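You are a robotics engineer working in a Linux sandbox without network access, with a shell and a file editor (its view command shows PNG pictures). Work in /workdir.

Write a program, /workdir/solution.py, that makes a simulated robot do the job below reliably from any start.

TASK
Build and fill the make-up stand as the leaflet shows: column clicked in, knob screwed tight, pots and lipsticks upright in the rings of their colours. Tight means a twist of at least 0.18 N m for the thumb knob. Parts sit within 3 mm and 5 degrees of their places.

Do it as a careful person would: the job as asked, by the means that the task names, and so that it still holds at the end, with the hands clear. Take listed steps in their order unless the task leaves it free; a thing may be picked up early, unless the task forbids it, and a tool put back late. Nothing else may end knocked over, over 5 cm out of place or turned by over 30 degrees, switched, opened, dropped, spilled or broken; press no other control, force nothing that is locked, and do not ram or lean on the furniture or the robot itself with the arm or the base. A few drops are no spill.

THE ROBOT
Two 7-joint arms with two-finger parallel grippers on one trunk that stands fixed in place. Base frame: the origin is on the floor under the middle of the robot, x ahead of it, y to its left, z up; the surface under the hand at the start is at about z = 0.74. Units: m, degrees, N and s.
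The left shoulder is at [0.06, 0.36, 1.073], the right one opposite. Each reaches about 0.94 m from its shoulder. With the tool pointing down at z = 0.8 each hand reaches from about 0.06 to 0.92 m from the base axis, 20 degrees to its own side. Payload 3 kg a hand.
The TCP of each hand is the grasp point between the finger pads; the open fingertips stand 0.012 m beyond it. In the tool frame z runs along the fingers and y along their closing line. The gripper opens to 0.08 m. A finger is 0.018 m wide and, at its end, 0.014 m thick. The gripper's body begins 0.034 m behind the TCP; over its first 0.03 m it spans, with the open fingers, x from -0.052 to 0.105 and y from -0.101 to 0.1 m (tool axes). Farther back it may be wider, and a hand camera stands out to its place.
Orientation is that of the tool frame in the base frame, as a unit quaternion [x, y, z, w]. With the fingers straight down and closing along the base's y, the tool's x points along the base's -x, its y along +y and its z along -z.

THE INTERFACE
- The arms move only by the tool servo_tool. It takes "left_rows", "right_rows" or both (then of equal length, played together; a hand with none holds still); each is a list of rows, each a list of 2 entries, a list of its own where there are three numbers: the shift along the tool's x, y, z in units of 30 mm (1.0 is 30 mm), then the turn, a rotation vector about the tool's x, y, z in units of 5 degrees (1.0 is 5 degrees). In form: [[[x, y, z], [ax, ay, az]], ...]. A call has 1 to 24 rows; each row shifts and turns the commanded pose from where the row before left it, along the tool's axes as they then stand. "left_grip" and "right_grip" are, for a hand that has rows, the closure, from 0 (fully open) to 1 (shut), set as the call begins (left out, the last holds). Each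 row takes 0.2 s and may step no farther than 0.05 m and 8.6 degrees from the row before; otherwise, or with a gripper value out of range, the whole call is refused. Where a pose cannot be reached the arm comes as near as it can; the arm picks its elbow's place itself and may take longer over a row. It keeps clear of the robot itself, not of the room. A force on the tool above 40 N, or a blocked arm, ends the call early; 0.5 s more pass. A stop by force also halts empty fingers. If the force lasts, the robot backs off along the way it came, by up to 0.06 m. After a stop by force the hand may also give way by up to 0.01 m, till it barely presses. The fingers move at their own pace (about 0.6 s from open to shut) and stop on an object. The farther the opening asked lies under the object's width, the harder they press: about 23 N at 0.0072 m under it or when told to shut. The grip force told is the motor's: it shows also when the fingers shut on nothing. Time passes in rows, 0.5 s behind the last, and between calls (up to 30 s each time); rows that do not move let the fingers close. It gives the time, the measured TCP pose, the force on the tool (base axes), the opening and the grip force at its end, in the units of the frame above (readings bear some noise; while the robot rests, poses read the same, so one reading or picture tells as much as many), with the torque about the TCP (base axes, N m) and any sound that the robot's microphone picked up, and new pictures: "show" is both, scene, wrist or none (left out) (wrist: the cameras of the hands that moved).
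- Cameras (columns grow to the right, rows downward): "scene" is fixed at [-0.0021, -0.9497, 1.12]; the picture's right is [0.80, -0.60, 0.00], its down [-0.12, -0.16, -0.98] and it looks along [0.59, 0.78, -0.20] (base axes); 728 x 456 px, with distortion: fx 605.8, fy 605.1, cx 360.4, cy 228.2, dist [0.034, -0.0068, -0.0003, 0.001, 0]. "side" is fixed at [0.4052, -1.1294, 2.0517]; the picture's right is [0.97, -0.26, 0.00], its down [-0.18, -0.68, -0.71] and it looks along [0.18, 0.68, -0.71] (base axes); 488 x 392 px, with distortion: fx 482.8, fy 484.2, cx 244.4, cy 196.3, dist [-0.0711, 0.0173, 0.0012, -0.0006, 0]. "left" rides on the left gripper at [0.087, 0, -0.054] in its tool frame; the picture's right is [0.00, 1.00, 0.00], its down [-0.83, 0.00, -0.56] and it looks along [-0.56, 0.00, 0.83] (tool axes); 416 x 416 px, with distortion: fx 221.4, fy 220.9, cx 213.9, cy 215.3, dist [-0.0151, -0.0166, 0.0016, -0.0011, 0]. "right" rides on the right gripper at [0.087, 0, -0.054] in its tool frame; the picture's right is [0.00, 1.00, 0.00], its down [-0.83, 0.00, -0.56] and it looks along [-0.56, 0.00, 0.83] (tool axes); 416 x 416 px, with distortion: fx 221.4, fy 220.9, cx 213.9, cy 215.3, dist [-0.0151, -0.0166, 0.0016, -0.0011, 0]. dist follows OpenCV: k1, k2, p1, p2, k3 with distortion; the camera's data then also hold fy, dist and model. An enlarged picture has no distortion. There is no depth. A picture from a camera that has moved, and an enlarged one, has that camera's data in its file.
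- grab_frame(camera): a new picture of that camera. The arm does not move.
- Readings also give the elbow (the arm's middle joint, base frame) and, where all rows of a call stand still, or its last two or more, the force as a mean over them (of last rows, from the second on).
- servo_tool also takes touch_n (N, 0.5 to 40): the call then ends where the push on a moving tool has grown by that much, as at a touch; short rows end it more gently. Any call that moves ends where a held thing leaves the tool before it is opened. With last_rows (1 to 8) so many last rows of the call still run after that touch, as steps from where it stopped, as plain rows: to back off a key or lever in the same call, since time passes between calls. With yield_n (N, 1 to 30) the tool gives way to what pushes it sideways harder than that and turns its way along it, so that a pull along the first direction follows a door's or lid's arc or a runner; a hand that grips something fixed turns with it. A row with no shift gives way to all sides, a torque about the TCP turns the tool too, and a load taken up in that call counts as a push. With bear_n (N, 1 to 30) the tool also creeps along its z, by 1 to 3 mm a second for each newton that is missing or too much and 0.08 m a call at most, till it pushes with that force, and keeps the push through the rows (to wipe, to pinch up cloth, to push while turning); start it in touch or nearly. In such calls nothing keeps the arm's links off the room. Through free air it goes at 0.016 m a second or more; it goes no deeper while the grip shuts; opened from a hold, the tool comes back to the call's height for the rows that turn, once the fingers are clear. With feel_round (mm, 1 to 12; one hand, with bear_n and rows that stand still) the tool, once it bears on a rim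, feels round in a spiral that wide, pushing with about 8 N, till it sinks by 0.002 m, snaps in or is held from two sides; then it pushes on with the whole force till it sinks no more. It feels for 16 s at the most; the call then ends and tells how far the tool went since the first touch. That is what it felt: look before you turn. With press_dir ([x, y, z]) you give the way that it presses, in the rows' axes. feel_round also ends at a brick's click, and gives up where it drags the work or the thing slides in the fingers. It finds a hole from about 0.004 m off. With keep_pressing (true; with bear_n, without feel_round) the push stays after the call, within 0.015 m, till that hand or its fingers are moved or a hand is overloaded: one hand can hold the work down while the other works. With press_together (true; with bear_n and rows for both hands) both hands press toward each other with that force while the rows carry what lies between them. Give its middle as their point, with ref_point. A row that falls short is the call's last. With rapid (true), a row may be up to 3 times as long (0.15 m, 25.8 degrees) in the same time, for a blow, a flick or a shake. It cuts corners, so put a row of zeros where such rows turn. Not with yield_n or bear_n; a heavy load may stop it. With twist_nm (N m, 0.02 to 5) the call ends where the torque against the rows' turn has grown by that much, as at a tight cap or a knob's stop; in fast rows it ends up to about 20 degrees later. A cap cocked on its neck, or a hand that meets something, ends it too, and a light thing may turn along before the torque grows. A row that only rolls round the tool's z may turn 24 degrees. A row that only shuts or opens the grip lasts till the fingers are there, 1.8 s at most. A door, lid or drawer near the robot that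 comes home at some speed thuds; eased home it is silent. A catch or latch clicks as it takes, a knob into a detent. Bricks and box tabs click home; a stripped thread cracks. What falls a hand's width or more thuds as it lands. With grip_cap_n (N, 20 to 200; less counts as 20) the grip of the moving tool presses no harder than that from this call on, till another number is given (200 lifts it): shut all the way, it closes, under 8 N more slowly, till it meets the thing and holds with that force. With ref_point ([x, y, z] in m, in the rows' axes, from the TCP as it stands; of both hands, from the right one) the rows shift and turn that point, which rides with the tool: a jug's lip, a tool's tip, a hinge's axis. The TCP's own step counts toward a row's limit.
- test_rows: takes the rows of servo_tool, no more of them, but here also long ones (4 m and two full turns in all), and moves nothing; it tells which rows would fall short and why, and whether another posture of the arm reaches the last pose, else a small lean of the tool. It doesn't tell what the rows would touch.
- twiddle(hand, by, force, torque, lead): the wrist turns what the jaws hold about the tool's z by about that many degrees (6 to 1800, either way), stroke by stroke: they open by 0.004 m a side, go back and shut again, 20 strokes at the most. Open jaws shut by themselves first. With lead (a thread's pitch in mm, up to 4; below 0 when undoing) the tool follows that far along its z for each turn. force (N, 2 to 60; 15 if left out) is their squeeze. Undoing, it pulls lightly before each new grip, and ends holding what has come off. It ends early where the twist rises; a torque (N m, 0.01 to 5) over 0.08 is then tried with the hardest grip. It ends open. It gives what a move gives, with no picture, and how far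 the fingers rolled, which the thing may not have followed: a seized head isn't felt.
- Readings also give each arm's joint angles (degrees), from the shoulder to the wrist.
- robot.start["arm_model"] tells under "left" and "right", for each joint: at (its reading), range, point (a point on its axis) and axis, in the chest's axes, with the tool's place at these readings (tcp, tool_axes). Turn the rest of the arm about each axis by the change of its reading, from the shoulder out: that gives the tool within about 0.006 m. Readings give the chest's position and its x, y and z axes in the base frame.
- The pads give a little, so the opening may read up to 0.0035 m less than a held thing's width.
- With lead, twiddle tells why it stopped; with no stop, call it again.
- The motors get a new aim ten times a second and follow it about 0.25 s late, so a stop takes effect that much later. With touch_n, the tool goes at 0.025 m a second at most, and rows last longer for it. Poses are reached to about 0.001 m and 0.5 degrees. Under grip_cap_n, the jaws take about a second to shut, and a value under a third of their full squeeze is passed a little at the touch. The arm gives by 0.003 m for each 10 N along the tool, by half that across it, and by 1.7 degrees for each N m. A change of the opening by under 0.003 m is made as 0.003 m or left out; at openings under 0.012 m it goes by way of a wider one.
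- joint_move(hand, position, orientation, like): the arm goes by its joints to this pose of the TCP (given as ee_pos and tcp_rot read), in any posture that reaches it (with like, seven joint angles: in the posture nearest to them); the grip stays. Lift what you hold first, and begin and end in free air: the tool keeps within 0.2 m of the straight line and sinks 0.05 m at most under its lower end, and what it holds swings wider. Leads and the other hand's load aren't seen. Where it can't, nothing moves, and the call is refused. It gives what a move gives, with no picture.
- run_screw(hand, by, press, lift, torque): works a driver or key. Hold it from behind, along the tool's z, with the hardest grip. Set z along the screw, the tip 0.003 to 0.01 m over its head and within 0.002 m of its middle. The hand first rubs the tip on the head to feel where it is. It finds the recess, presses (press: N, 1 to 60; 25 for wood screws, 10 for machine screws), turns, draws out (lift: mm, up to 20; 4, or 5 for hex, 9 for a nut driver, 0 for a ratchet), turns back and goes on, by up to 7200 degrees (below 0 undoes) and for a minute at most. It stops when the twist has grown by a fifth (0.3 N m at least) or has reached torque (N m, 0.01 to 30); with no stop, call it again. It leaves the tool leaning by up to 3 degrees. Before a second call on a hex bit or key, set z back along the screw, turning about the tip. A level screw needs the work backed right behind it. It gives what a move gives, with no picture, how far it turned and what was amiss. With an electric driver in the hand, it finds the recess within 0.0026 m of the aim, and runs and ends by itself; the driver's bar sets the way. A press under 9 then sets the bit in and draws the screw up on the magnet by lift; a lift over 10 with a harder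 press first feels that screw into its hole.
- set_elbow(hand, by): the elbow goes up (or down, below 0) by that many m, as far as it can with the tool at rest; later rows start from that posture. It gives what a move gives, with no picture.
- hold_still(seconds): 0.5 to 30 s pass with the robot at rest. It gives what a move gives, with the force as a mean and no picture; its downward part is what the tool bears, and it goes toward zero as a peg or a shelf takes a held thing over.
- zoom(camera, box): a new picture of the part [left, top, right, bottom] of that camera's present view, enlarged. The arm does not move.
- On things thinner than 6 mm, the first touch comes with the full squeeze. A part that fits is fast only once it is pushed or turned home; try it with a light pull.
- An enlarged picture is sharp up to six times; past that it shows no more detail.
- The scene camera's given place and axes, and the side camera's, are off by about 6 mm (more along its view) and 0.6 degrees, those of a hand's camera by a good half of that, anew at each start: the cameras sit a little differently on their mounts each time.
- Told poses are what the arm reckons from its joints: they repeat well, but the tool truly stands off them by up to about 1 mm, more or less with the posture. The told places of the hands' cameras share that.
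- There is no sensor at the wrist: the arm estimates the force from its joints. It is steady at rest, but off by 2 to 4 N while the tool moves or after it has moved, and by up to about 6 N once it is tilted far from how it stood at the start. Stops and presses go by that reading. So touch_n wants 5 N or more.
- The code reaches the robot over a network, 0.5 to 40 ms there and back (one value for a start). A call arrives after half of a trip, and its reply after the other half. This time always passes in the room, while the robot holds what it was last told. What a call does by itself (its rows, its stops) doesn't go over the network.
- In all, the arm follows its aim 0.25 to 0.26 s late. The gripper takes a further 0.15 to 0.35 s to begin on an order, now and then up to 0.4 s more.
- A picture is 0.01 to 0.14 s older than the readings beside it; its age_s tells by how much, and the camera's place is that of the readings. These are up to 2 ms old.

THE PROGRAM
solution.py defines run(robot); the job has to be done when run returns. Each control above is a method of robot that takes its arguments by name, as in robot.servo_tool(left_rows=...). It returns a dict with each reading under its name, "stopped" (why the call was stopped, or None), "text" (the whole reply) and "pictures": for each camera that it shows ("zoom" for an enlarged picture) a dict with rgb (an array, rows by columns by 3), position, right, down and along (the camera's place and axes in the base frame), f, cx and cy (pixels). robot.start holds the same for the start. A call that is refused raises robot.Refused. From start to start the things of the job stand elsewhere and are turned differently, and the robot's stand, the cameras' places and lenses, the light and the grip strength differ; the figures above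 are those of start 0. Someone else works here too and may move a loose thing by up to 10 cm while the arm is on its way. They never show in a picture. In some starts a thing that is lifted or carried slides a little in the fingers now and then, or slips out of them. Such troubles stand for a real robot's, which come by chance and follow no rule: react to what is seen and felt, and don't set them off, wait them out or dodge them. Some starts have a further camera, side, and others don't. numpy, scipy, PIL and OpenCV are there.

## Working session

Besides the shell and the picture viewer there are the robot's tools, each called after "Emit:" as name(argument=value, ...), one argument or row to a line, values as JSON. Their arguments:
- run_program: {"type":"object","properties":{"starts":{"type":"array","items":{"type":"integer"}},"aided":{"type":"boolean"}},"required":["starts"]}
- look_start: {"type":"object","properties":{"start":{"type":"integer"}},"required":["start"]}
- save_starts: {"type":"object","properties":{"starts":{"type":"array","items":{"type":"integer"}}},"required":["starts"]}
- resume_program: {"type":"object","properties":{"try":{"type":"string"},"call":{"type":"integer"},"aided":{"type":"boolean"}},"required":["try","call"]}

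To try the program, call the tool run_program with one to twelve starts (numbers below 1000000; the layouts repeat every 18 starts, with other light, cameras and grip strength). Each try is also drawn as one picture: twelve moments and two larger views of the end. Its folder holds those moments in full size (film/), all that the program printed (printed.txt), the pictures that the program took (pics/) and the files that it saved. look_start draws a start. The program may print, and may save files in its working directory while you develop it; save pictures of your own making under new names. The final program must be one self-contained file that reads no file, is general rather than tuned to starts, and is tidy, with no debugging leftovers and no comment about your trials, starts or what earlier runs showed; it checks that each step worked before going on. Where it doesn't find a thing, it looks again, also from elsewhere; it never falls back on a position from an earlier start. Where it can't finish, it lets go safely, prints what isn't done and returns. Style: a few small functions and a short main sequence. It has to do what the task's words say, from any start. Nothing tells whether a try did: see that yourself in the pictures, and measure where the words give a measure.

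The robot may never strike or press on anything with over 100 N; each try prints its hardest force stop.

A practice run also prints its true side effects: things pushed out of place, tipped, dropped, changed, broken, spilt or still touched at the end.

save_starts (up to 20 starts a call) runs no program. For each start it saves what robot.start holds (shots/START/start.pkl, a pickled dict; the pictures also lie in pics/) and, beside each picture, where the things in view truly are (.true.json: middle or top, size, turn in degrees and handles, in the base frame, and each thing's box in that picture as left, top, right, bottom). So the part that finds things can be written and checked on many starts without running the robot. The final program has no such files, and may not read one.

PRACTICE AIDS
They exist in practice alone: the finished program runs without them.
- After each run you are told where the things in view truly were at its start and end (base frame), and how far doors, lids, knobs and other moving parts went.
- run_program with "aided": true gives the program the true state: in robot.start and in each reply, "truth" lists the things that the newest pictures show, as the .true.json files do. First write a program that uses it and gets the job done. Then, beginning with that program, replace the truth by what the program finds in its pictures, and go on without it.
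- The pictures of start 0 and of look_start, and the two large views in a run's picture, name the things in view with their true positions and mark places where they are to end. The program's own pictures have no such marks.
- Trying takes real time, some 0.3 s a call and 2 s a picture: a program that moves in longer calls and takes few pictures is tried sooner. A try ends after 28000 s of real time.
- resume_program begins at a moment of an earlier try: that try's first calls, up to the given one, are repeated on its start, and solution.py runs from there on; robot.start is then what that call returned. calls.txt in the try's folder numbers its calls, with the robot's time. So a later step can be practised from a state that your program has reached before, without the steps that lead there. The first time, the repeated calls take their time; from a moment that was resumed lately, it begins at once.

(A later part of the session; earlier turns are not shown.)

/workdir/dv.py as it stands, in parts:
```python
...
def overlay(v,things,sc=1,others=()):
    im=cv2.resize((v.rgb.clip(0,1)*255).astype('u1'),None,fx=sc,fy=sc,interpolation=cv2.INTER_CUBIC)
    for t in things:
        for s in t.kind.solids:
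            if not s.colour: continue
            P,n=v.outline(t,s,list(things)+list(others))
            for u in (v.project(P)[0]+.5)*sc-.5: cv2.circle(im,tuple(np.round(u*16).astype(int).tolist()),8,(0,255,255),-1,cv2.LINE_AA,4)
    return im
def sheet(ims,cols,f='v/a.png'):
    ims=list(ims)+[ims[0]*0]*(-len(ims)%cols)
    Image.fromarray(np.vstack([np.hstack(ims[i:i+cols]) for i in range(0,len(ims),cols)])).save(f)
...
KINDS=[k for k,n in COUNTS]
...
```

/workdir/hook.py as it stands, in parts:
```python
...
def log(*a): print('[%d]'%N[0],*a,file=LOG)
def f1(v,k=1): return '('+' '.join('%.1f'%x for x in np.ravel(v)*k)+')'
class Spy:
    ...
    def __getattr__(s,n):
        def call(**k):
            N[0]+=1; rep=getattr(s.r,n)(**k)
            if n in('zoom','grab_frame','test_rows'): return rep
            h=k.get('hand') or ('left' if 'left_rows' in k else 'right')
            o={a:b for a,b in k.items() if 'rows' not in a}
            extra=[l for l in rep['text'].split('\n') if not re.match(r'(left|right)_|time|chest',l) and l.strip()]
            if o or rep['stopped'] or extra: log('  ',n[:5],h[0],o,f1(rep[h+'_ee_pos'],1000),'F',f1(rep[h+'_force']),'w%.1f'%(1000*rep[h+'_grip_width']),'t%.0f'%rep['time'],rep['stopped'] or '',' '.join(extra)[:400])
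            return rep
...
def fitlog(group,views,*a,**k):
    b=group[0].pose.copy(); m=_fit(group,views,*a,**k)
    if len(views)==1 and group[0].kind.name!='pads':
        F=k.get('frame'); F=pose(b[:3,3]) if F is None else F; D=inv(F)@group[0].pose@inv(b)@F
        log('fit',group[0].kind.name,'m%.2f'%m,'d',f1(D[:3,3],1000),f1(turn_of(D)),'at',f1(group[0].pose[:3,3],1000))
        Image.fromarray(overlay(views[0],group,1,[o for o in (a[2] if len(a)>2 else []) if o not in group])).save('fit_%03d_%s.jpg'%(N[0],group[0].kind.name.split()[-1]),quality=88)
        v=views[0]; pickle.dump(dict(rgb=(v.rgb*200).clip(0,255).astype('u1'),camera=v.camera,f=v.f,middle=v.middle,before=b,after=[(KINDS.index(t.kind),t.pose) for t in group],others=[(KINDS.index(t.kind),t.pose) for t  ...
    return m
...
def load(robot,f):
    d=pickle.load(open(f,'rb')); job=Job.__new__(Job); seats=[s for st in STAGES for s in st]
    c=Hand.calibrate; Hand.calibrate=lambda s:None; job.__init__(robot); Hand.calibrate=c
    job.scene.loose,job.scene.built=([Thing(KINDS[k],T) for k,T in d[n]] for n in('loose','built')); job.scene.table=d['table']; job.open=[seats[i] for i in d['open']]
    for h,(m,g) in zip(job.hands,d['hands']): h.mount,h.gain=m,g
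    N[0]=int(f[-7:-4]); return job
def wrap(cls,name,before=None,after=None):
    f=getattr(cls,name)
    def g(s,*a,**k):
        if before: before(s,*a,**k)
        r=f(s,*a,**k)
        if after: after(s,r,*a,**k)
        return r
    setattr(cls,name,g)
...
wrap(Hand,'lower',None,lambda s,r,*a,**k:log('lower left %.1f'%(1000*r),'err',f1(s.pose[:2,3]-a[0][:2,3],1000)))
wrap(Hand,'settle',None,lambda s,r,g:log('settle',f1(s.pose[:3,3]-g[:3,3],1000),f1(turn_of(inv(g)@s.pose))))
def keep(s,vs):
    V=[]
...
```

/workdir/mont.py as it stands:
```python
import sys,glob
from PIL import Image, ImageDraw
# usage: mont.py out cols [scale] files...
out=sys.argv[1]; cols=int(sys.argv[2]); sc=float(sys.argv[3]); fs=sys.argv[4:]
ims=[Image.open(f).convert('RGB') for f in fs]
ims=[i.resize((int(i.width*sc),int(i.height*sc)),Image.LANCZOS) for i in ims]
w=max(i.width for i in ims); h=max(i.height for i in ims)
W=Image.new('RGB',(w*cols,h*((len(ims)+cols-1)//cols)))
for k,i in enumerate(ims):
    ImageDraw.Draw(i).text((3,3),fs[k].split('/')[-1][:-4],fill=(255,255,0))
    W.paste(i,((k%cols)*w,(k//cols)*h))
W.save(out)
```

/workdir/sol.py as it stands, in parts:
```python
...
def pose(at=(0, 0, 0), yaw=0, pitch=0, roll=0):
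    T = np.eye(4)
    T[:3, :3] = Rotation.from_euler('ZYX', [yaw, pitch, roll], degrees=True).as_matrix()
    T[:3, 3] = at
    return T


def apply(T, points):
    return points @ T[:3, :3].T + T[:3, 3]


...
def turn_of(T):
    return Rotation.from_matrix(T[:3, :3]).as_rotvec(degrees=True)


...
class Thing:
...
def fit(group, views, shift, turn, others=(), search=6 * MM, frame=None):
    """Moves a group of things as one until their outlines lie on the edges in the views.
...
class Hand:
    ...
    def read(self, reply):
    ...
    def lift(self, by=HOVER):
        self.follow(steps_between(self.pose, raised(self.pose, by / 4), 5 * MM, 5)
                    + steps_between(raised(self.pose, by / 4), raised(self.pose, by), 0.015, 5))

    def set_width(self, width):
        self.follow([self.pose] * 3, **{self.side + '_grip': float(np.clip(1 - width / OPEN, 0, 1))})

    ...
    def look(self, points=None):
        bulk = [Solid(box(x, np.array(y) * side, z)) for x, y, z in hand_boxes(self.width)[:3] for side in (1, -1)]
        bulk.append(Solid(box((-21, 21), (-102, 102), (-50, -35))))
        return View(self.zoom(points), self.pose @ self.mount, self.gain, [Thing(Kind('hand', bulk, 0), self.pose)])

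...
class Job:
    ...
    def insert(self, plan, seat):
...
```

```bash
cd /workdir && cut -c1-260 runs/011_start23/log.txt | sed "s/'//g; s/_grip: /g/" | head -120; ls runs/011_start23 | tr '\n' ' '
```

```text
[5]    servo r {} (449.9 -500.1 1080.3) F (-1.2 0.8 1.1) w80.0 t3  right joints allow a turn about the tools z of: [190.0, -240.0]
[6]    servo l {} (659.8 120.0 1049.8) F (1.3 0.0 1.0) w80.0 t5  left joints allow a turn about the tools z of: [240.0, -100.0]
[9]    servo l {} (719.3 310.8 1049.9) F (1.4 -0.3 0.4) w80.0 t7  left joints allow a turn about the tools z of: [220.0, -120.0]
[11]    servo l {} (680.0 499.8 1050.1) F (3.0 -1.2 0.0) w80.0 t9  left joints allow a turn about the tools z of: [200.0, -130.0]
[13]    servo l {} (449.8 499.8 1079.1) F (2.0 -0.4 -0.5) w80.0 t11  left joints allow a turn about the tools z of: [240.0, -190.0]
[14]    servo r {} (659.6 2.1 1048.7) F (0.9 0.5 0.6) w80.0 t15  right joints allow a turn about the tools z of: [90.0, -260.0]
[17]    servo r {} (720.2 -191.4 1050.2) F (-0.8 0.3 -0.4) w80.0 t17  right joints allow a turn about the tools z of: [110.0, -240.0]
[19]    servo r {} (680.4 -379.7 1049.5) F (0.3 1.4 1.1) w80.0 t20  right joints allow a turn about the tools z of: [120.0, -210.0]
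[21]    servo r {} (449.9 -499.4 1080.6) F (1.0 1.1 0.2) w80.0 t22  right joints allow a turn about the tools z of: [190.0, -240.0]
[21] GRASP base left cost 0.0 tilt 0 dir 82 cam 152 reach 0.646 at (663.7 -46.4 779.2)
[22]    servo l {leftg0.8125} (450.1 499.8 1079.4) F (3.5 2.1 1.1) w15.1 t38  left joints allow a turn about the tools z of: [240.0, -190.0]
[23]    servo l {} (663.3 -46.7 859.0) F (1.6 1.1 1.0) w15.1 t43  left joints allow a turn about the tools z of: [240.0, -130.0]
[24] fit base m0.81 d (1.0 1.8 1.8) (0.0 -0.0 0.6) at (709.1 38.3 760.0)
[25]    servo l {} (665.4 -45.3 841.8) F (1.3 1.2 2.8) w15.1 t44  left joints allow a turn about the tools z of: [240.0, -130.0]
[26]    servo l {touch_n: 7} (665.7 -45.2 785.6) F (0.0 -0.6 -0.3) w15.1 t47  left joints allow a turn about the tools z of: [240.0, -130.0]
[27]    servo l {touch_n: 7} (666.0 -45.4 780.2) F (2.8 0.0 1.1) w15.1 t49  left joints allow a turn about the tools z of: [240.0, -130.0]
[27] lower left -0.8 err (0.4 -0.3)
[28]    servo l {leftg1.0} (666.3 -45.5 780.1) F (3.7 0.2 -0.1) w2.6 t50  left joints allow a turn about the tools z of: [240.0, -130.0]
[29]    servo l {} (602.2 -82.9 779.9) F (3.0 0.9 1.1) w2.6 t53  left joints allow a turn about the tools z of: [250.0, -130.0]
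[30]    servo l {leftg0.8175} (602.1 -83.3 779.6) F (-0.2 -2.0 1.4) w14.8 t55  left joints allow a turn about the tools z of: [250.0, -130.0]
[31]    servo l {} (601.6 -83.1 859.4) F (0.8 0.7 0.1) w14.8 t57  left joints allow a turn about the tools z of: [250.0, -130.0]
[32] fit base m0.80 d (-0.6 -0.4 -0.4) (0.0 -0.0 0.8) at (645.2 -0.0 759.3)
[32] GRASP column left cost 3.7 tilt 40 dir 6 cam 6 reach 0.695 at (856.7 177.2 759.8)
[33]    servo l {leftg0.42500000000000004} (601.6 -83.1 859.3) F (0.8 0.9 0.2) w45.8 t59  left joints allow a turn about the tools z of: [250.0, -130.0]
[34]    servo l {} (810.5 157.0 998.9) F (2.1 -0.2 -1.0) w45.8 t64  left joints allow a turn about the tools z of: [80.0, -260.0]
[35]    servo l {} (856.3 177.6 838.5) F (-0.7 -1.5 -1.2) w45.8 t68  left joints allow a turn about the tools z of: [100.0, -300.0]
[36] fit column m0.65 d (-0.7 2.3 1.7) (0.0 -0.0 0.6) at (935.5 188.2 759.2)
[37]    servo l {} (856.8 178.6 820.5) F (0.4 1.2 -1.6) w45.8 t68  left joints allow a turn about the tools z of: [100.0, -300.0]
[38]    servo l {touch_n: 7} (855.3 178.5 767.9) F (0.0 -2.0 -0.4) w45.8 t72  left joints allow a turn about the tools z of: [110.0, -300.0]
[39]    servo l {touch_n: 7} (856.6 179.0 760.7) F (0.8 -1.3 -1.6) w45.8 t74  left joints allow a turn about the tools z of: [110.0, -300.0]
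[39] lower left -0.8 err (0.4 0.4)
[40]    servo l {leftg1.0} (856.6 178.9 760.7) F (0.6 -1.4 -1.4) w33.9 t75  left joints allow a turn about the tools z of: [110.0, -300.0]
[41]    servo l {} (855.9 178.4 841.5) F (1.2 -1.4 -4.2) w33.9 t77  left joints allow a turn about the tools z of: [100.0, -300.0]
[42] fit column m0.71 d (0.4 -0.1 -0.3) (-0.3 -0.2 0.2) at (935.4 187.7 839.2)
[42] fit column m0.64 d (-0.3 -0.1 0.2) (-0.2 0.7 0.2) at (935.2 187.6 839.6)
[43]    servo l {} (670.7 23.9 999.1) F (1.9 -0.3 -1.1) w33.9 t83  left joints allow a turn about the tools z of: [200.0, -150.0]
[44]    servo l {} (644.4 1.6 877.8) F (1.6 -2.5 -1.9) w33.9 t86  left joints allow a turn about the tools z of: [240.0, -220.0]
[45] fit base m0.88 d (-0.5 0.7 -1.2) (-0.0 -0.0 0.0) at (644.7 0.7 758.2)
[46]    servo l {} (644.5 2.0 856.3) F (2.8 -1.3 -2.9) w33.9 t87  left joints allow a turn about the tools z of: [230.0, -220.0]
[47]    servo l {} (643.7 2.3 856.3) F (3.1 -1.9 -4.8) w33.9 t88  left joints allow a turn about the tools z of: [230.0, -220.0]
[47] settle (-0.0 0.3 0.1) (-0.1 -0.0 0.0)
[48] fit column m0.76 d (-0.1 -0.0 0.5) (0.0 0.4 -0.3) at (644.4 0.9 776.1)
[49] fit base m0.85 d (0.8 -0.1 0.4) (-0.0 -0.0 0.1) at (645.5 0.6 758.6)
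[50]    servo l {} (644.0 2.4 850.4) F (2.5 -0.8 -2.3) w33.9 t89  left joints allow a turn about the tools z of: [230.0, -210.0]
[51]    servo l {} (644.4 1.9 850.5) F (3.9 -0.8 -1.1) w33.9 t90  left joints allow a turn about the tools z of: [230.0, -210.0]
[52]    servo l {} (644.8 3.1 851.3) F (4.5 -1.9 -1.1) w33.9 t90  left joints allow a turn about the tools z of: [230.0, -210.0]
[52] settle (0.6 0.9 0.5) (-0.2 -0.0 0.1)
[53]    servo l {touch_n: 7} (644.0 1.7 844.1) F (3.0 -1.1 -0.4) w33.9 t91  left joints allow a turn about the tools z of: [230.0, -210.0]
[54]    servo l {touch_n: 7} (644.2 2.2 837.9) F (1.6 -2.0 5.5) w33.9 t93  left joints allow a turn about the tools z of: [220.0, -210.0]
[54] lower left -0.9 err (-0.0 -0.0)
[55]    servo l {touch_n: 28} (644.1 2.3 837.0) F (0.0 0.6 24.3) w33.9 t96  left joints allow a turn about the tools z of: [220.0, -210.0] heard: snap
[55] lower left -1.8 err (-0.1 0.1)
[56]    servo l {leftg0.42625} (645.1 2.2 836.6) F (1.3 -0.8 -1.9) w46.1 t98  left joints allow a turn about the tools z of: [230.0, -210.0]
[57]    servo l {} (644.2 2.9 903.7) F (2.0 -0.9 -0.4) w46.1 t100  left joints allow a turn about the tools z of: [250.0, -220.0]
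[57] GRASP pink pot right cost 2.9 tilt 0 dir -73 cam -150 reach 0.688 at (813.1 -197.1 782.4)
[58]    servo l {} (474.7 438.7 1067.4) F (1.3 -0.6 0.9) w46.1 t106  left joints allow a turn about the tools z of: [240.0, -180.0]
[59]    servo l {} (450.6 501.3 1077.0) F (2.4 0.5 0.9) w46.1 t107  left joints allow a turn about the tools z of: [240.0, -190.0]
[60]    servo r {rightg0.32500000000000007} (450.4 -499.5 1080.3) F (1.0 0.7 -0.7) w53.9 t108  right joints allow a turn about the tools z of: [190.0, -240.0]
[61]    servo r {} (812.6 -198.5 861.4) F (-0.7 0.4 -0.2) w53.9 t113  right joints allow a turn about the tools z of: [150.0, -210.0]
[62] fit pink pot m0.98 d (0.9 0.2 -0.0) (0.0 -0.0 -0.0) at (814.0 -196.9 747.3)
[63]    servo r {} (814.2 -196.4 842.9) F (-0.8 0.3 0.0) w53.9 t114  right joints allow a turn about the tools z of: [150.0, -210.0]
[64]    servo r {touch_n: 7} (813.4 -196.7 786.9) F (0.1 0.2 2.6) w53.9 t117  right joints allow a turn about the tools z of: [150.0, -210.0]
[65]    servo r {touch_n: 7} (814.2 -197.3 782.0) F (0.1 -0.1 1.4) w53.9 t118  right joints allow a turn about the tools z of: [150.0, -210.0]
[65] lower left -0.3 err (0.2 -0.4)
[66]    servo r {rightg1.0} (814.2 -197.3 782.0) F (0.2 -0.2 1.3) w40.9 t120  right joints allow a turn about the tools z of: [150.0, -210.0]
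[67]    servo r {} (814.1 -197.6 861.7) F (0.6 -0.1 -1.1) w40.9 t122  right joints allow a turn about the tools z of: [150.0, -210.0]
[68] fit pink pot m0.91 d (-1.5 0.1 -0.2) (0.2 -0.1 0.0) at (815.3 -197.0 826.9)
[69]    servo r {} (701.2 -0.1 830.7) F (1.0 1.1 -0.6) w40.9 t127  right joints allow a turn about the tools z of: [70.0, -290.0]
[70] fit base m0.57 d (-1.0 -0.9 0.3) (-0.0 0.0 -0.1) at (644.5 -0.3 758.9)
[71]    servo r {} (700.1 -2.0 808.9) F (0.8 0.5 0.5) w40.9 t128  right joints allow a turn about the tools z of: [70.0, -290.0]
[72]    servo r {} (700.4 -1.0 808.4) F (0.7 0.3 -0.1) w40.9 t129  right joints allow a turn about the tools z of: [70.0, -290.0]
[73]    servo r {} (700.0 -2.1 808.4) F (1.0 1.3 0.6) w40.9 t130  right joints allow a turn about the tools z of: [70.0, -290.0]
[73] settle (-0.2 -0.2 -0.2) (-0.0 0.0 -0.2)
[74] fit pink pot m0.83 d (-0.0 0.1 -0.1) (-0.1 0.7 -0.0) at (701.0 -2.5 773.7)
[75] fit base m0.64 d (0.1 -0.1 0.7) (-0.0 0.0 -0.2) at (644.6 -0.4 759.6)
[76]    servo r {} (701.0 -2.3 803.4) F (-0.1 -0.5 0.6) w40.9 t131  right joints allow a turn about the tools z of: [70.0, -290.0]
[77]    servo r {} (700.2 -2.1 803.0) F (0.7 -1.0 0.6) w40.9 t131  right joints allow a turn about the tools z of: [70.0, -290.0]
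[77] settle (-0.0 0.1 -0.2) (0.0 -0.1 0.0)
[78]    servo r {touch_n: 7} (700.3 -1.9 799.5) F (-0.5 -0.3 0.9) w40.9 t132  right joints allow a turn about the tools z of: [70.0, -290.0]
[79]    servo r {touch_n: 7} (700.4 -2.0 793.0) F (1.1 -2.0 6.9) w40.9 t134  right joints allow a turn about the tools z of: [70.0, -290.0]
[79] lower left -1.2 err (0.2 0.2)
[80]    servo r {rightg0.33875} (700.4 -2.0 793.0) F (0.8 -0.7 2.1) w52.8 t136  right joints allow a turn about the tools z of: [70.0, -290.0]
[81]    servo r {} (699.6 -2.0 869.4) F (-0.3 -0.8 -0.8) w52.8 t138  right joints allow a turn about the tools z of: [70.0, -290.0]
[81] GRASP green pot right cost 2.9 tilt 0 dir -62 cam 165 reach 0.448 at (575.0 -250.2 775.0)
[82]    servo r {rightg0.32500000000000007} (699.8 -2.0 869.2) F (-0.3 -0.7 -0.4) w52.8 t140  right joints allow a turn about the tools z of: [70.0, -290.0]
[83]    servo r {} (575.4 -250.8 854.6) F (-0.6 0.5 1.4) w52.8 t144  right joints allow a turn about the tools z of: [130.0, -270.0]
[84] fit green pot m0.74 d (1.2 0.5 -0.1) (0.0 -0.0 -0.0) at (576.2 -249.7 740.0)
[85]    servo r {} (576.4 -250.2 835.8) F (0.1 1.2 -0.1) w52.8 t145  right joints allow a turn about the tools z of: [130.0, -280.0]
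[86]    servo r {touch_n: 7} (576.4 -249.9 778.7) F (0.1 1.2 1.8) w52.8 t148  right joints allow a turn about the tools z of: [130.0, -280.0]
[87]    servo r {touch_n: 7} (576.7 -249.7 776.1) F (0.7 1.1 2.2) w52.8 t150  right joints allow a turn about the tools z of: [130.0, -280.0]
[87] lower left 1.1 err (0.5 0.0)
[88]    servo r {rightg1.0} (576.0 -250.0 775.5) F (-0.1 0.7 1.4) w40.9 t152  right joints allow a turn about the tools z of: [130.0, -280.0]
[89]    servo r {} (575.9 -250.0 855.6) F (0.5 -0.1 -1.1) w40.9 t154  right joints allow a turn about the tools z of: [130.0, -270.0]
[90] fit green pot m0.89 d (-1.0 -0.1 -0.0) (-0.2 0.7 -0.0) at (576.3 -250.3 820.6)
[91]    servo r {} (647.6 56.1 1000.1) F (0.5 0.0 -0.6) w40.9 t159  right joints allow a turn about the tools z of: [210.0, -140.0]
[92]    servo r {} (647.7 55.3 831.8) F (0.8 -0.8 1.2) w40.9 t161  right joints allow a turn about the tools z of: [220.0, -150.0]
[93] fit base m0.59 d (2.0 -2.2 -0.8) (-0.0 0.0 -0.3) at (646.6 -2.6 758.8)
[94]    servo r {} (650.1 53.9 808.6) F (-1.1 0.2 0.9) w40.9 t162  right joints allow a turn about the tools z of: [220.0, -150.0]
[95]    servo r {} (649.9 52.9 808.5) F (-0.5 1.2 0.0) w40.9 t163  right joints allow a turn about the tools z of: [220.0, -150.0]
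[96]    servo r {} (649.3 54.0 809.3) F (0.1 0.4 -0.3) w40.9 t164  right joints allow a turn about the tools z of: [220.0, -150.0]
[96] settle (-0.5 0.6 0.5) (0.1 -0.1 0.4)
[97] fit green pot m0.88 d (-0.3 0.2 0.3) (0.1 -0.4 0.0) at (648.6 55.5 774.0)
[98] fit base m0.70 d (0.3 -0.1 -0.7) (0.0 -0.0 0.2) at (646.9 -2.7 758.1)
[99]    servo r {} (650.2 53.1 801.6) F (-0.2 0.1 0.8) w40.9 t165  right joints allow a turn about the tools z of: [220.0, -150.0]
[100]    servo r {} (650.2 52.7 802.5) F (0.4 -0.1 -0.2) w40.9 t166  right joints allow a turn about the tools z of: [220.0, -150.0]
[101]    servo r {} (650.6 53.1 802.1) F (0.2 0.5 0.5) w40.9 t166  right joints allow a turn about the tools z of: [220.0, -150.0]
[101] settle (0.4 -0.1 -0.3) (0.1 -0.2 -0.3)
[102]    servo r {touch_n: 7} (649.4 53.6 798.7) F (0.6 -0.1 1.8) w40.9 t167  right joints allow a turn about the tools z of: [220.0, -150.0]
[103]    servo r {touch_n: 7} (649.8 53.9 793.5) F (-0.2 -0.2 2.1) w40.9 t169 stopped in row 8 (right hand): the force on the tool changed by as much as was asked; the commanded pose now lies on the rows line, as far along as the tool got right joints allow
[103] lower left 0.1 err (-0.4 0.7)
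[104]    servo r {rightg0.33875} (650.9 53.6 793.3) F (-0.1 -0.5 1.5) w52.8 t171  right joints allow a turn about the tools z of: [220.0, -150.0]
[105]    servo r {} (651.1 52.8 873.6) F (-0.6 -0.6 -0.3) w52.8 t173  right joints allow a turn about the tools z of: [220.0, -150.0]
[105] GRASP green pot right cost 3.0 tilt 30 dir -15 cam 165 reach 0.691 at (898.1 -259.2 774.2)
[106]    servo r {rightg0.32500000000000007} (651.0 52.9 873.3) F (-0.9 -0.9 0.0) w52.8 t174  right joints allow a turn about the tools z of: [220.0, -150.0]
[107]    servo r {} (858.7 -263.3 1000.8) F (0.4 1.2 -0.3) w52.8 t180  right joints allow a turn about the tools z of: [100.0, -240.0]
[108]    servo r {} (898.7 -258.6 854.4) F (-0.6 0.9 0.7) w52.8 t182  right joints allow a turn about the tools z of: [110.0, -260.0]
[109] fit green pot m0.64 d (2.0 0.6 -0.8) (0.0 -0.0 0.0) at (902.6 -259.3 739.1)
[110]    servo r {} (900.3 -258.7 833.6) F (0.4 1.2 0.4) w52.8 t183  right joints allow a turn about the tools z of: [110.0, -260.0]
[111]    servo r {touch_n: 7} (900.5 -257.8 778.3) F (-0.1 1.0 1.3) w52.8 t186  right joints allow a turn about the tools z of: [110.0, -260.0]
[112]    servo r {touch_n: 7} (899.4 -258.8 774.1) F (-0.6 0.5 1.3) w52.8 t188  right joints allow a turn about the tools z of: [100.0, -260.0]
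calls.txt film film.png fit_024_base.jpg fit_024_base.pkl fit_032_base.jpg fit_032_base.pkl fit_036_column.jpg fit_036_column.pkl fit_042_column.jpg fit_042_column.pkl fit_045_base.jpg fit_045_base.pkl fit_048_column.jpg fit_048_column.pkl fit_049_base.jpg fit_049_base.pkl fit_062_pot.jpg fit_062_pot.pkl fit_068_pot.jpg fit_068_pot.pkl fit_070_base.jpg fit_070_base.pkl fit_074_pot.jpg fit_074_pot.pkl fit_075_base.jpg fit_075_base.pkl fit_084_pot.jpg fit_084_pot.pkl fit_090_pot.jpg fit_090_pot.pkl fit_093_base.jpg fit_093_base.pkl fit_097_pot.jpg fit_097_pot.pkl fit_098_base.jpg fit_098_base.pkl fit_109_pot.jpg fit_109_pot.pkl fit_115_pot.jpg fit_115_pot.pkl fit_118_base.jpg fit_118_base.pkl fit_122_pot.jpg fit_122_pot.pkl fit_123_base.jpg fit_123_base.pkl log.txt pics printed.txt solution.py state_021.pkl state_032.pkl state_057.pkl state_081.pkl state_105.pkl views_021.pkl 
```

```bash
cd /workdir && python3 - <<'E'
s=open('hook.py').read()
s=s.replace("r'(left|right)_|time|chest'","r'(left|right)[_ ]|time|chest'")
a=s.index("            if o or rep['stopped']"); b=s.index("            return rep\n        return call")
s=s[:a]+"""            txt=' '.join(extra); txt=re.sub(r'stopped in row (\\d+).*?asked; the commanded.*?tool got',r'touch r\\1',txt)
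            if n!='servo_tool' or rep['stopped'] or extra or set(o)-{'touch_n',h+'_grip'} or o.get(h+'_grip')==1: log('  ',n[:5],h[0],' '.join('%s=%s'%(a[:5],b) for a,b in o.items() if a!='hand'),f1(rep[h+'_ee_pos'],1000),'F',f1(rep[h+'_force']),'w%.1f'%(1000*rep[h+'_grip_width']),rep['stopped'] or '',txt[:500])
"""+s[b:]
s=s.replace("log('fit',group[0].kind.name,'m%.2f'%m,'d',f1(D[:3,3],1000),f1(turn_of(D)),'at',f1(group[0].pose[:3,3],1000))","log('held' if 'frame' in k else 'fit',group[0].kind.name.split()[-1],'m%.2f'%m,f1(D[:3,3],1000),f1(turn_of(D)) if 'frame' in k else 'yaw %.1f at %s'%(turn_of(D)[2],f1(group[0].pose[:3,3],1000)))")
s=s.replace("wrap(Hand,'settle',None,lambda s,r,g:log('settle',f1(s.pose[:3,3]-g[:3,3],1000),f1(turn_of(inv(g)@s.pose))))\n","")
open('hook.py','w').write(s)
E
grep -E '^\[1(1[3-9]|2)' runs/011_start23/log.txt | grep -v 'servo r {}' | cut -c1-110; cd runs/011_start23; python3 ../../mont.py ../../v/a.png 4 1 fit_036*.jpg fit_042*.jpg fit_048*.jpg fit_049*.jpg fit_074*.jpg fit_075*.jpg fit_122*.jpg fit_123*.jpg
```

```text
[113]    servo r {'right_grip': 1.0} (899.4 -258.9 774.1) F (-0.6 0.4 1.3) w40.9 t190  right joints allow a tu
[115] fit green pot m0.75 d (-2.0 -0.1 1.0) (0.0 0.5 0.0) at (904.1 -260.6 819.0)
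[118] fit base m0.62 d (-1.2 -0.4 -0.1) (-0.0 0.0 0.1) at (645.8 -3.1 758.0)
[121] settle (-0.1 0.2 0.1) (0.1 0.4 -0.4)
[122] fit green pot m0.77 d (-0.9 -0.1 0.4) (0.0 0.5 0.0) at (643.5 -59.4 773.1)
[123] fit base m0.54 d (-0.2 -0.2 0.3) (-0.0 -0.0 -0.3) at (645.5 -3.3 758.3)
[126] settle (-0.5 0.0 0.0) (-0.5 -0.0 -0.0)
[127]    servo r {'touch_n': 7} (642.5 -65.1 798.8) F (0.0 3.7 6.2) w40.9 t206  right joints allow a turn abou
[128]    servo r {'touch_n': 7} (642.4 -64.7 798.3) F (1.1 3.1 3.8) w40.9 t208 stopped in row 5 (right hand): 
[128] lower left 5.9 err (0.1 1.3)
[128] TROUBLE the green pot does not go in
```

View /workdir/v/a.png

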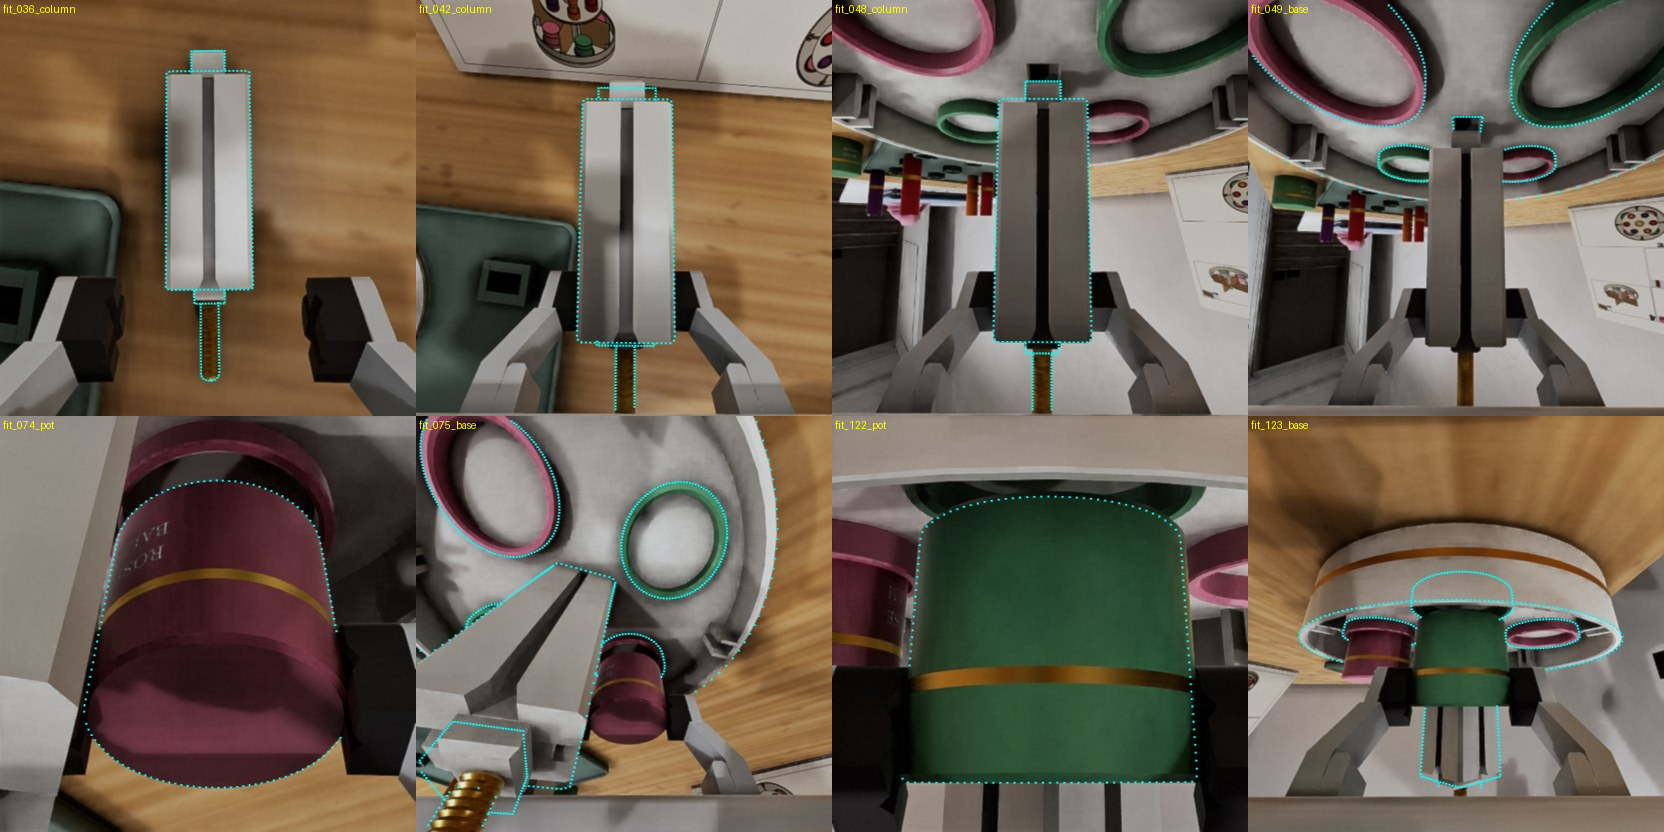

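```bash
cd /workdir && cat > solution.py <<'E'
import sys; sys.path.insert(0,'/workdir')
import hook, sol
from sol import *
def run(robot):
    r=hook.Spy(robot); h=Hand(r,'right')
    d=(h.pose[:3,:3].T@[0,0,-1]).tolist()
    rep=h.read(r.servo_tool(right_rows=[[[0,0,0],[0,0,0]]]*2,bear_n=8,feel_round=4,press_dir=d))
    print(rep['time'],h.pose[:3,3],[l for l in rep['text'].split('\n') if not l.startswith(('left','right','chest'))])
    h.set_width(.053); h.lift()
E
```

```text
(no output)
```

Emit:
resume_program(
  try="011_start23",
  call=128,
)

```text
start 23: the program ran to its end; ended at 214 s after 3 calls; force stops 0; side effects: none; picture: runs/012_start23/film.png
truly, at the start (base frame, m): stand base middle [0.71, 0.037, 0.759], turned -48.0 degrees; pink balm pot middle [0.816, -0.195, 0.765], turned -20.0 degrees; green balm pot middle [0.904, -0.259, 0.758], turned -1.0 degrees; pink balm pot middle [0.819, -0.342, 0.765], turned -146.0 degrees; green balm pot middle [0.578, -0.249, 0.758], turned 153.0 degrees; bamboo divider middle [0.662, 0.437, 0.782], turned 0.0 degrees; bamboo divider middle [0.662, 0.379, 0.782], turned 0.0 degrees; bamboo divider middle [0.662, 0.321, 0.782], turned 0.0 degrees; bamboo divider middle [0.662, 0.263, 0.782], turned 0.0 degrees; upper deck middle [0.798, 0.398, 0.762], turned -90.0 degrees; red-cased lipstick middle [0.645, -0.227, 0.783], turned -41.0 degrees; purple-cased lipstick middle [0.66, -0.297, 0.783], turned 10.0 degrees; orange-cased lipstick middle [0.815, -0.286, 0.783], turned -27.0 degrees; red-cased lipstick middle [0.765, -0.264, 0.783], turned 145.0 degrees; purple-cased lipstick middle [0.627, -0.365, 0.783], turned 139.0 degrees; orange-cased lipstick middle [0.76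, -0.306, 0.783], turned 69.0 degrees
truly, at the end (base frame, m): stand base middle [0.646, 0.0, 0.759], turned -48.0 degrees; pink balm pot middle [0.702, -0.003, 0.776], turned -83.0 degrees; green balm pot middle [0.643, -0.058, 0.776], turned 101.0 degrees; pink balm pot middle [0.819, -0.342, 0.765], turned -146.0 degrees; green balm pot middle [0.649, 0.056, 0.776], turned -75.0 degrees; bamboo divider middle [0.662, 0.437, 0.782], turned 0.0 degrees; bamboo divider middle [0.662, 0.379, 0.782], turned 0.0 degrees; bamboo divider middle [0.662, 0.321, 0.782], turned 0.0 degrees; bamboo divider middle [0.662, 0.263, 0.782], turned 0.0 degrees; upper deck middle [0.798, 0.398, 0.762], turned -90.0 degrees; red-cased lipstick middle [0.645, -0.227, 0.783], turned -41.0 degrees; purple-cased lipstick middle [0.66, -0.297, 0.783], turned 10.0 degrees; orange-cased lipstick middle [0.815, -0.286, 0.783], turned -27.0 degrees; red-cased lipstick middle [0.765, -0.264, 0.783], turned 145.0 degrees; purple-cased lipstick middle [0.627, -0.365, 0.783], turned 139.0 degrees; orange-cased lipstick middle [0.76, -0.306, 0.783], turned 69.0 degrees
210.4 [ 0.64 -0.06  0.79] ['time: 210.4', 'the right tool went since the first touch: [0.0006, 0.0011, -0.0062]', 'stopped in row 2 (right hand): it sank and bears again, or is held from two sides; the commanded pose is now the measured one']
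```

```bash
cd /workdir && cat >> dv.py <<'E'
def loadfit(f,side=0):
    d=pickle.load(open(f,'rb')); H=Hand(FakeRobot,'left'); H.pose=d['tool']; H.width=d['width'][side] if len(d['width'])>1 else d['width'][0]
    H.zoom=lambda p=None:dict(rgb=d['rgb'],f=d['f'],cx=d['middle'][0],cy=d['middle'][1]); v=H.look()
    v.rgb=d['rgb'].astype('f4')/200; v.hsv=cv2.split(cv2.cvtColor(v.rgb,cv2.COLOR_RGB2HSV)); v.camera=d['camera']
    return v,[Thing(KINDS[k],T) for k,T in d['after']],[Thing(KINDS[k],T) for k,T in d['others']],d
def f1(v,k=1): return '('+' '.join('%5.1f'%x for x in np.ravel(v)*k)+')'
E
cat > t11.py <<'E'
from dv import *
import glob
ims=[]
for f in sorted(glob.glob('runs/011_start23/fit_*base.pkl'))[1:]:
    v,g,o,d=loadfit(f,int(f[-12:-9])>57); T=pose((.646,0,.759),-48); out=[]
    for grp,sh,tu in((1,(4,4,1),(0,0,4)),(1,(4,4,1),(.5,.5,4)),(1,(4,4,4),(3,3,4)),(2,(4,4,4),(3,3,4))):
        G=[Thing(t.kind,T.copy()) for t in g]
        m=fit(G[:grp],[v],sh,tu,o+G[grp:]); D=G[0].pose@inv(T); out.append('%.2f%s%s'%(m,f1(G[0].pose[:3,3]-T[:3,3],1000),f1(turn_of(D)) if tu[0] else ''))
        if grp==1 and sh[2]==4: ims.append(overlay(v,G,1,o))
    print(f[-12:-9],'cam',f1(v.camera[:3,3]-T[:3,3],1000),*out[:3])
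sheet(ims[1:9],4)
E
python3 t11.py
```

```text
032 cam (-123.8 -41.4 150.8) 0.80( -0.7   0.0   0.2) 0.80( -0.5   0.1  -0.1)(  0.0  -0.4   0.6) 0.81( -0.5   0.1  -0.1)(  0.0  -0.4   0.6)
045 cam (-67.5  71.7  82.5) 0.87( -1.3   0.7  -0.8) 0.88( -1.3   0.7  -0.8)( -0.4   0.0   0.5) 0.88( -1.2   0.7  -0.8)( -0.5   0.0   0.5)
049 cam (-68.2  72.4  61.0) 0.83( -0.5   0.6  -0.4) 0.86( -0.6   0.7  -0.2)( -0.5  -0.2   0.6) 0.86( -0.6   0.7  -0.2)( -0.5  -0.2   0.5)
070 cam (-21.4  49.4 128.7) 0.78( -2.0  -0.7   0.9) 0.78( -2.0  -0.8   0.8)(  0.1   0.1   0.2) 0.78( -2.0  -0.8   0.8)(  0.2   0.1   0.2)
075 cam (-22.6  47.4 106.4) 0.79( -1.6  -0.6   0.8) 0.78( -1.6  -0.6   0.7)(  0.1   0.1   0.4) 0.78( -1.6  -0.6   0.7)(  0.2   0.1   0.4)
093 cam ( 42.7 -27.6 127.8) 0.66(  0.2  -2.6   0.3) 0.64(  0.2  -2.7   0.5)(  0.3   0.1   0.3) 0.63(  0.1  -2.7   0.6)(  0.5   0.1   0.3)
098 cam ( 43.5 -29.2 105.3) 0.55(  0.3  -0.8   0.4) 0.55(  0.5  -0.8   0.2)( -0.8   0.2   2.7) 0.72(  0.3  -2.7  -0.3)(  1.5  -0.5   0.6)
118 cam ( -7.9 -171.4  73.3) 0.71( -0.3  -3.2  -0.9) 0.71( -0.3  -3.2  -1.0)( -0.1   0.1   0.5) 0.71( -0.3  -3.2  -1.0)( -0.1   0.1   0.6)
123 cam ( -8.5 -172.0  51.3) 0.58( -0.5  -3.4  -0.7) 0.59( -0.5  -3.3  -0.7)( -0.0   0.1   0.1) 0.59( -0.4  -3.3  -0.8)( -0.0   0.1   0.1)
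```

View /workdir/v/a.png

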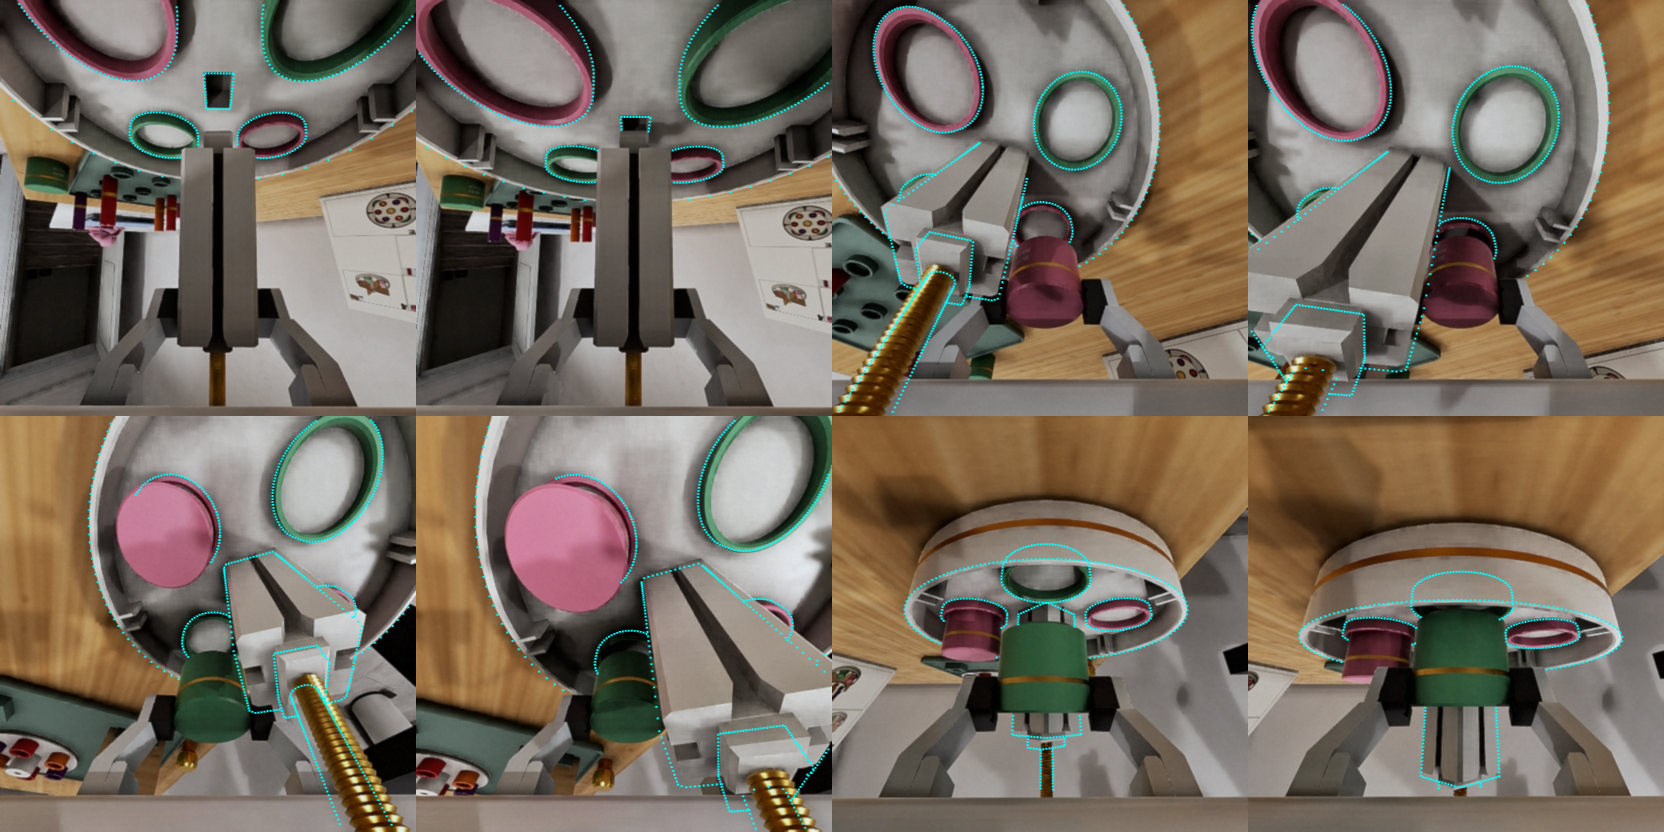

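```bash
cd /workdir && cat > t11.py <<'E'
from dv import *
import glob
ims=[]
for f in sorted(glob.glob('runs/011_start23/fit_*base.pkl'))[4:]:
    v,g,o,d=loadfit(f,int(f[-12:-9])>57); T=pose((.646,0,.759),-48); out=[]
    G=[Thing(t.kind,g[0].pose.copy()) for t in g]
    m=fit(G[:1],[v],3,(1,1,4),o+G[1:],search=.003); G[1].pose=G[0].pose.copy()
    m2=fit(G[1:],[v],3,(2,2,4),o+G[:1],search=.003); D=inv(G[0].pose)@G[1].pose
    print(f[-12:-9],'%.2f %.2f'%(m,m2),f1(D[:3,3],1000),f1(turn_of(D)),'top',f1(apply(D,np.array([0,0,.086])),1000),'cam',f1(apply(inv(G[0].pose),v.camera[:3,3]),1000))
    ims.append(overlay(v,G,2,o))
sheet([ims[0],ims[2]],2)
E
python3 t11.py
```

```text
070 0.79 0.61 (  0.2   0.7  -1.5) ( -0.3  -0.5   0.9) top ( -0.6   1.1  84.5) cam (-50.7  19.4 127.7)
075 0.78 0.72 ( -0.0   0.7  -1.5) ( -0.1  -0.5   0.3) top ( -0.8   0.9  84.5) cam (-50.0  16.9 105.5)
093 0.66 0.70 (  0.1   0.9  -1.2) ( -0.1   0.1  -0.6) top (  0.2   1.0  84.8) cam ( 46.2  15.2 127.5)
098 0.71 0.69 ( -0.4   0.8   0.1) ( -1.0   0.8  -0.4) top (  0.8   2.3  86.1) cam ( 49.0  16.3 105.9)
118 0.71 0.42 (  2.0  -2.1   1.0) ( -1.3  -1.0   1.2) top (  0.5  -0.1  87.0) cam (118.7 -119.5  74.0)
123 0.59 0.41 (  0.1  -0.0   0.5) ( -0.2  -0.3   0.6) top ( -0.3   0.3  86.5) cam (119.7 -119.1  52.0)
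```

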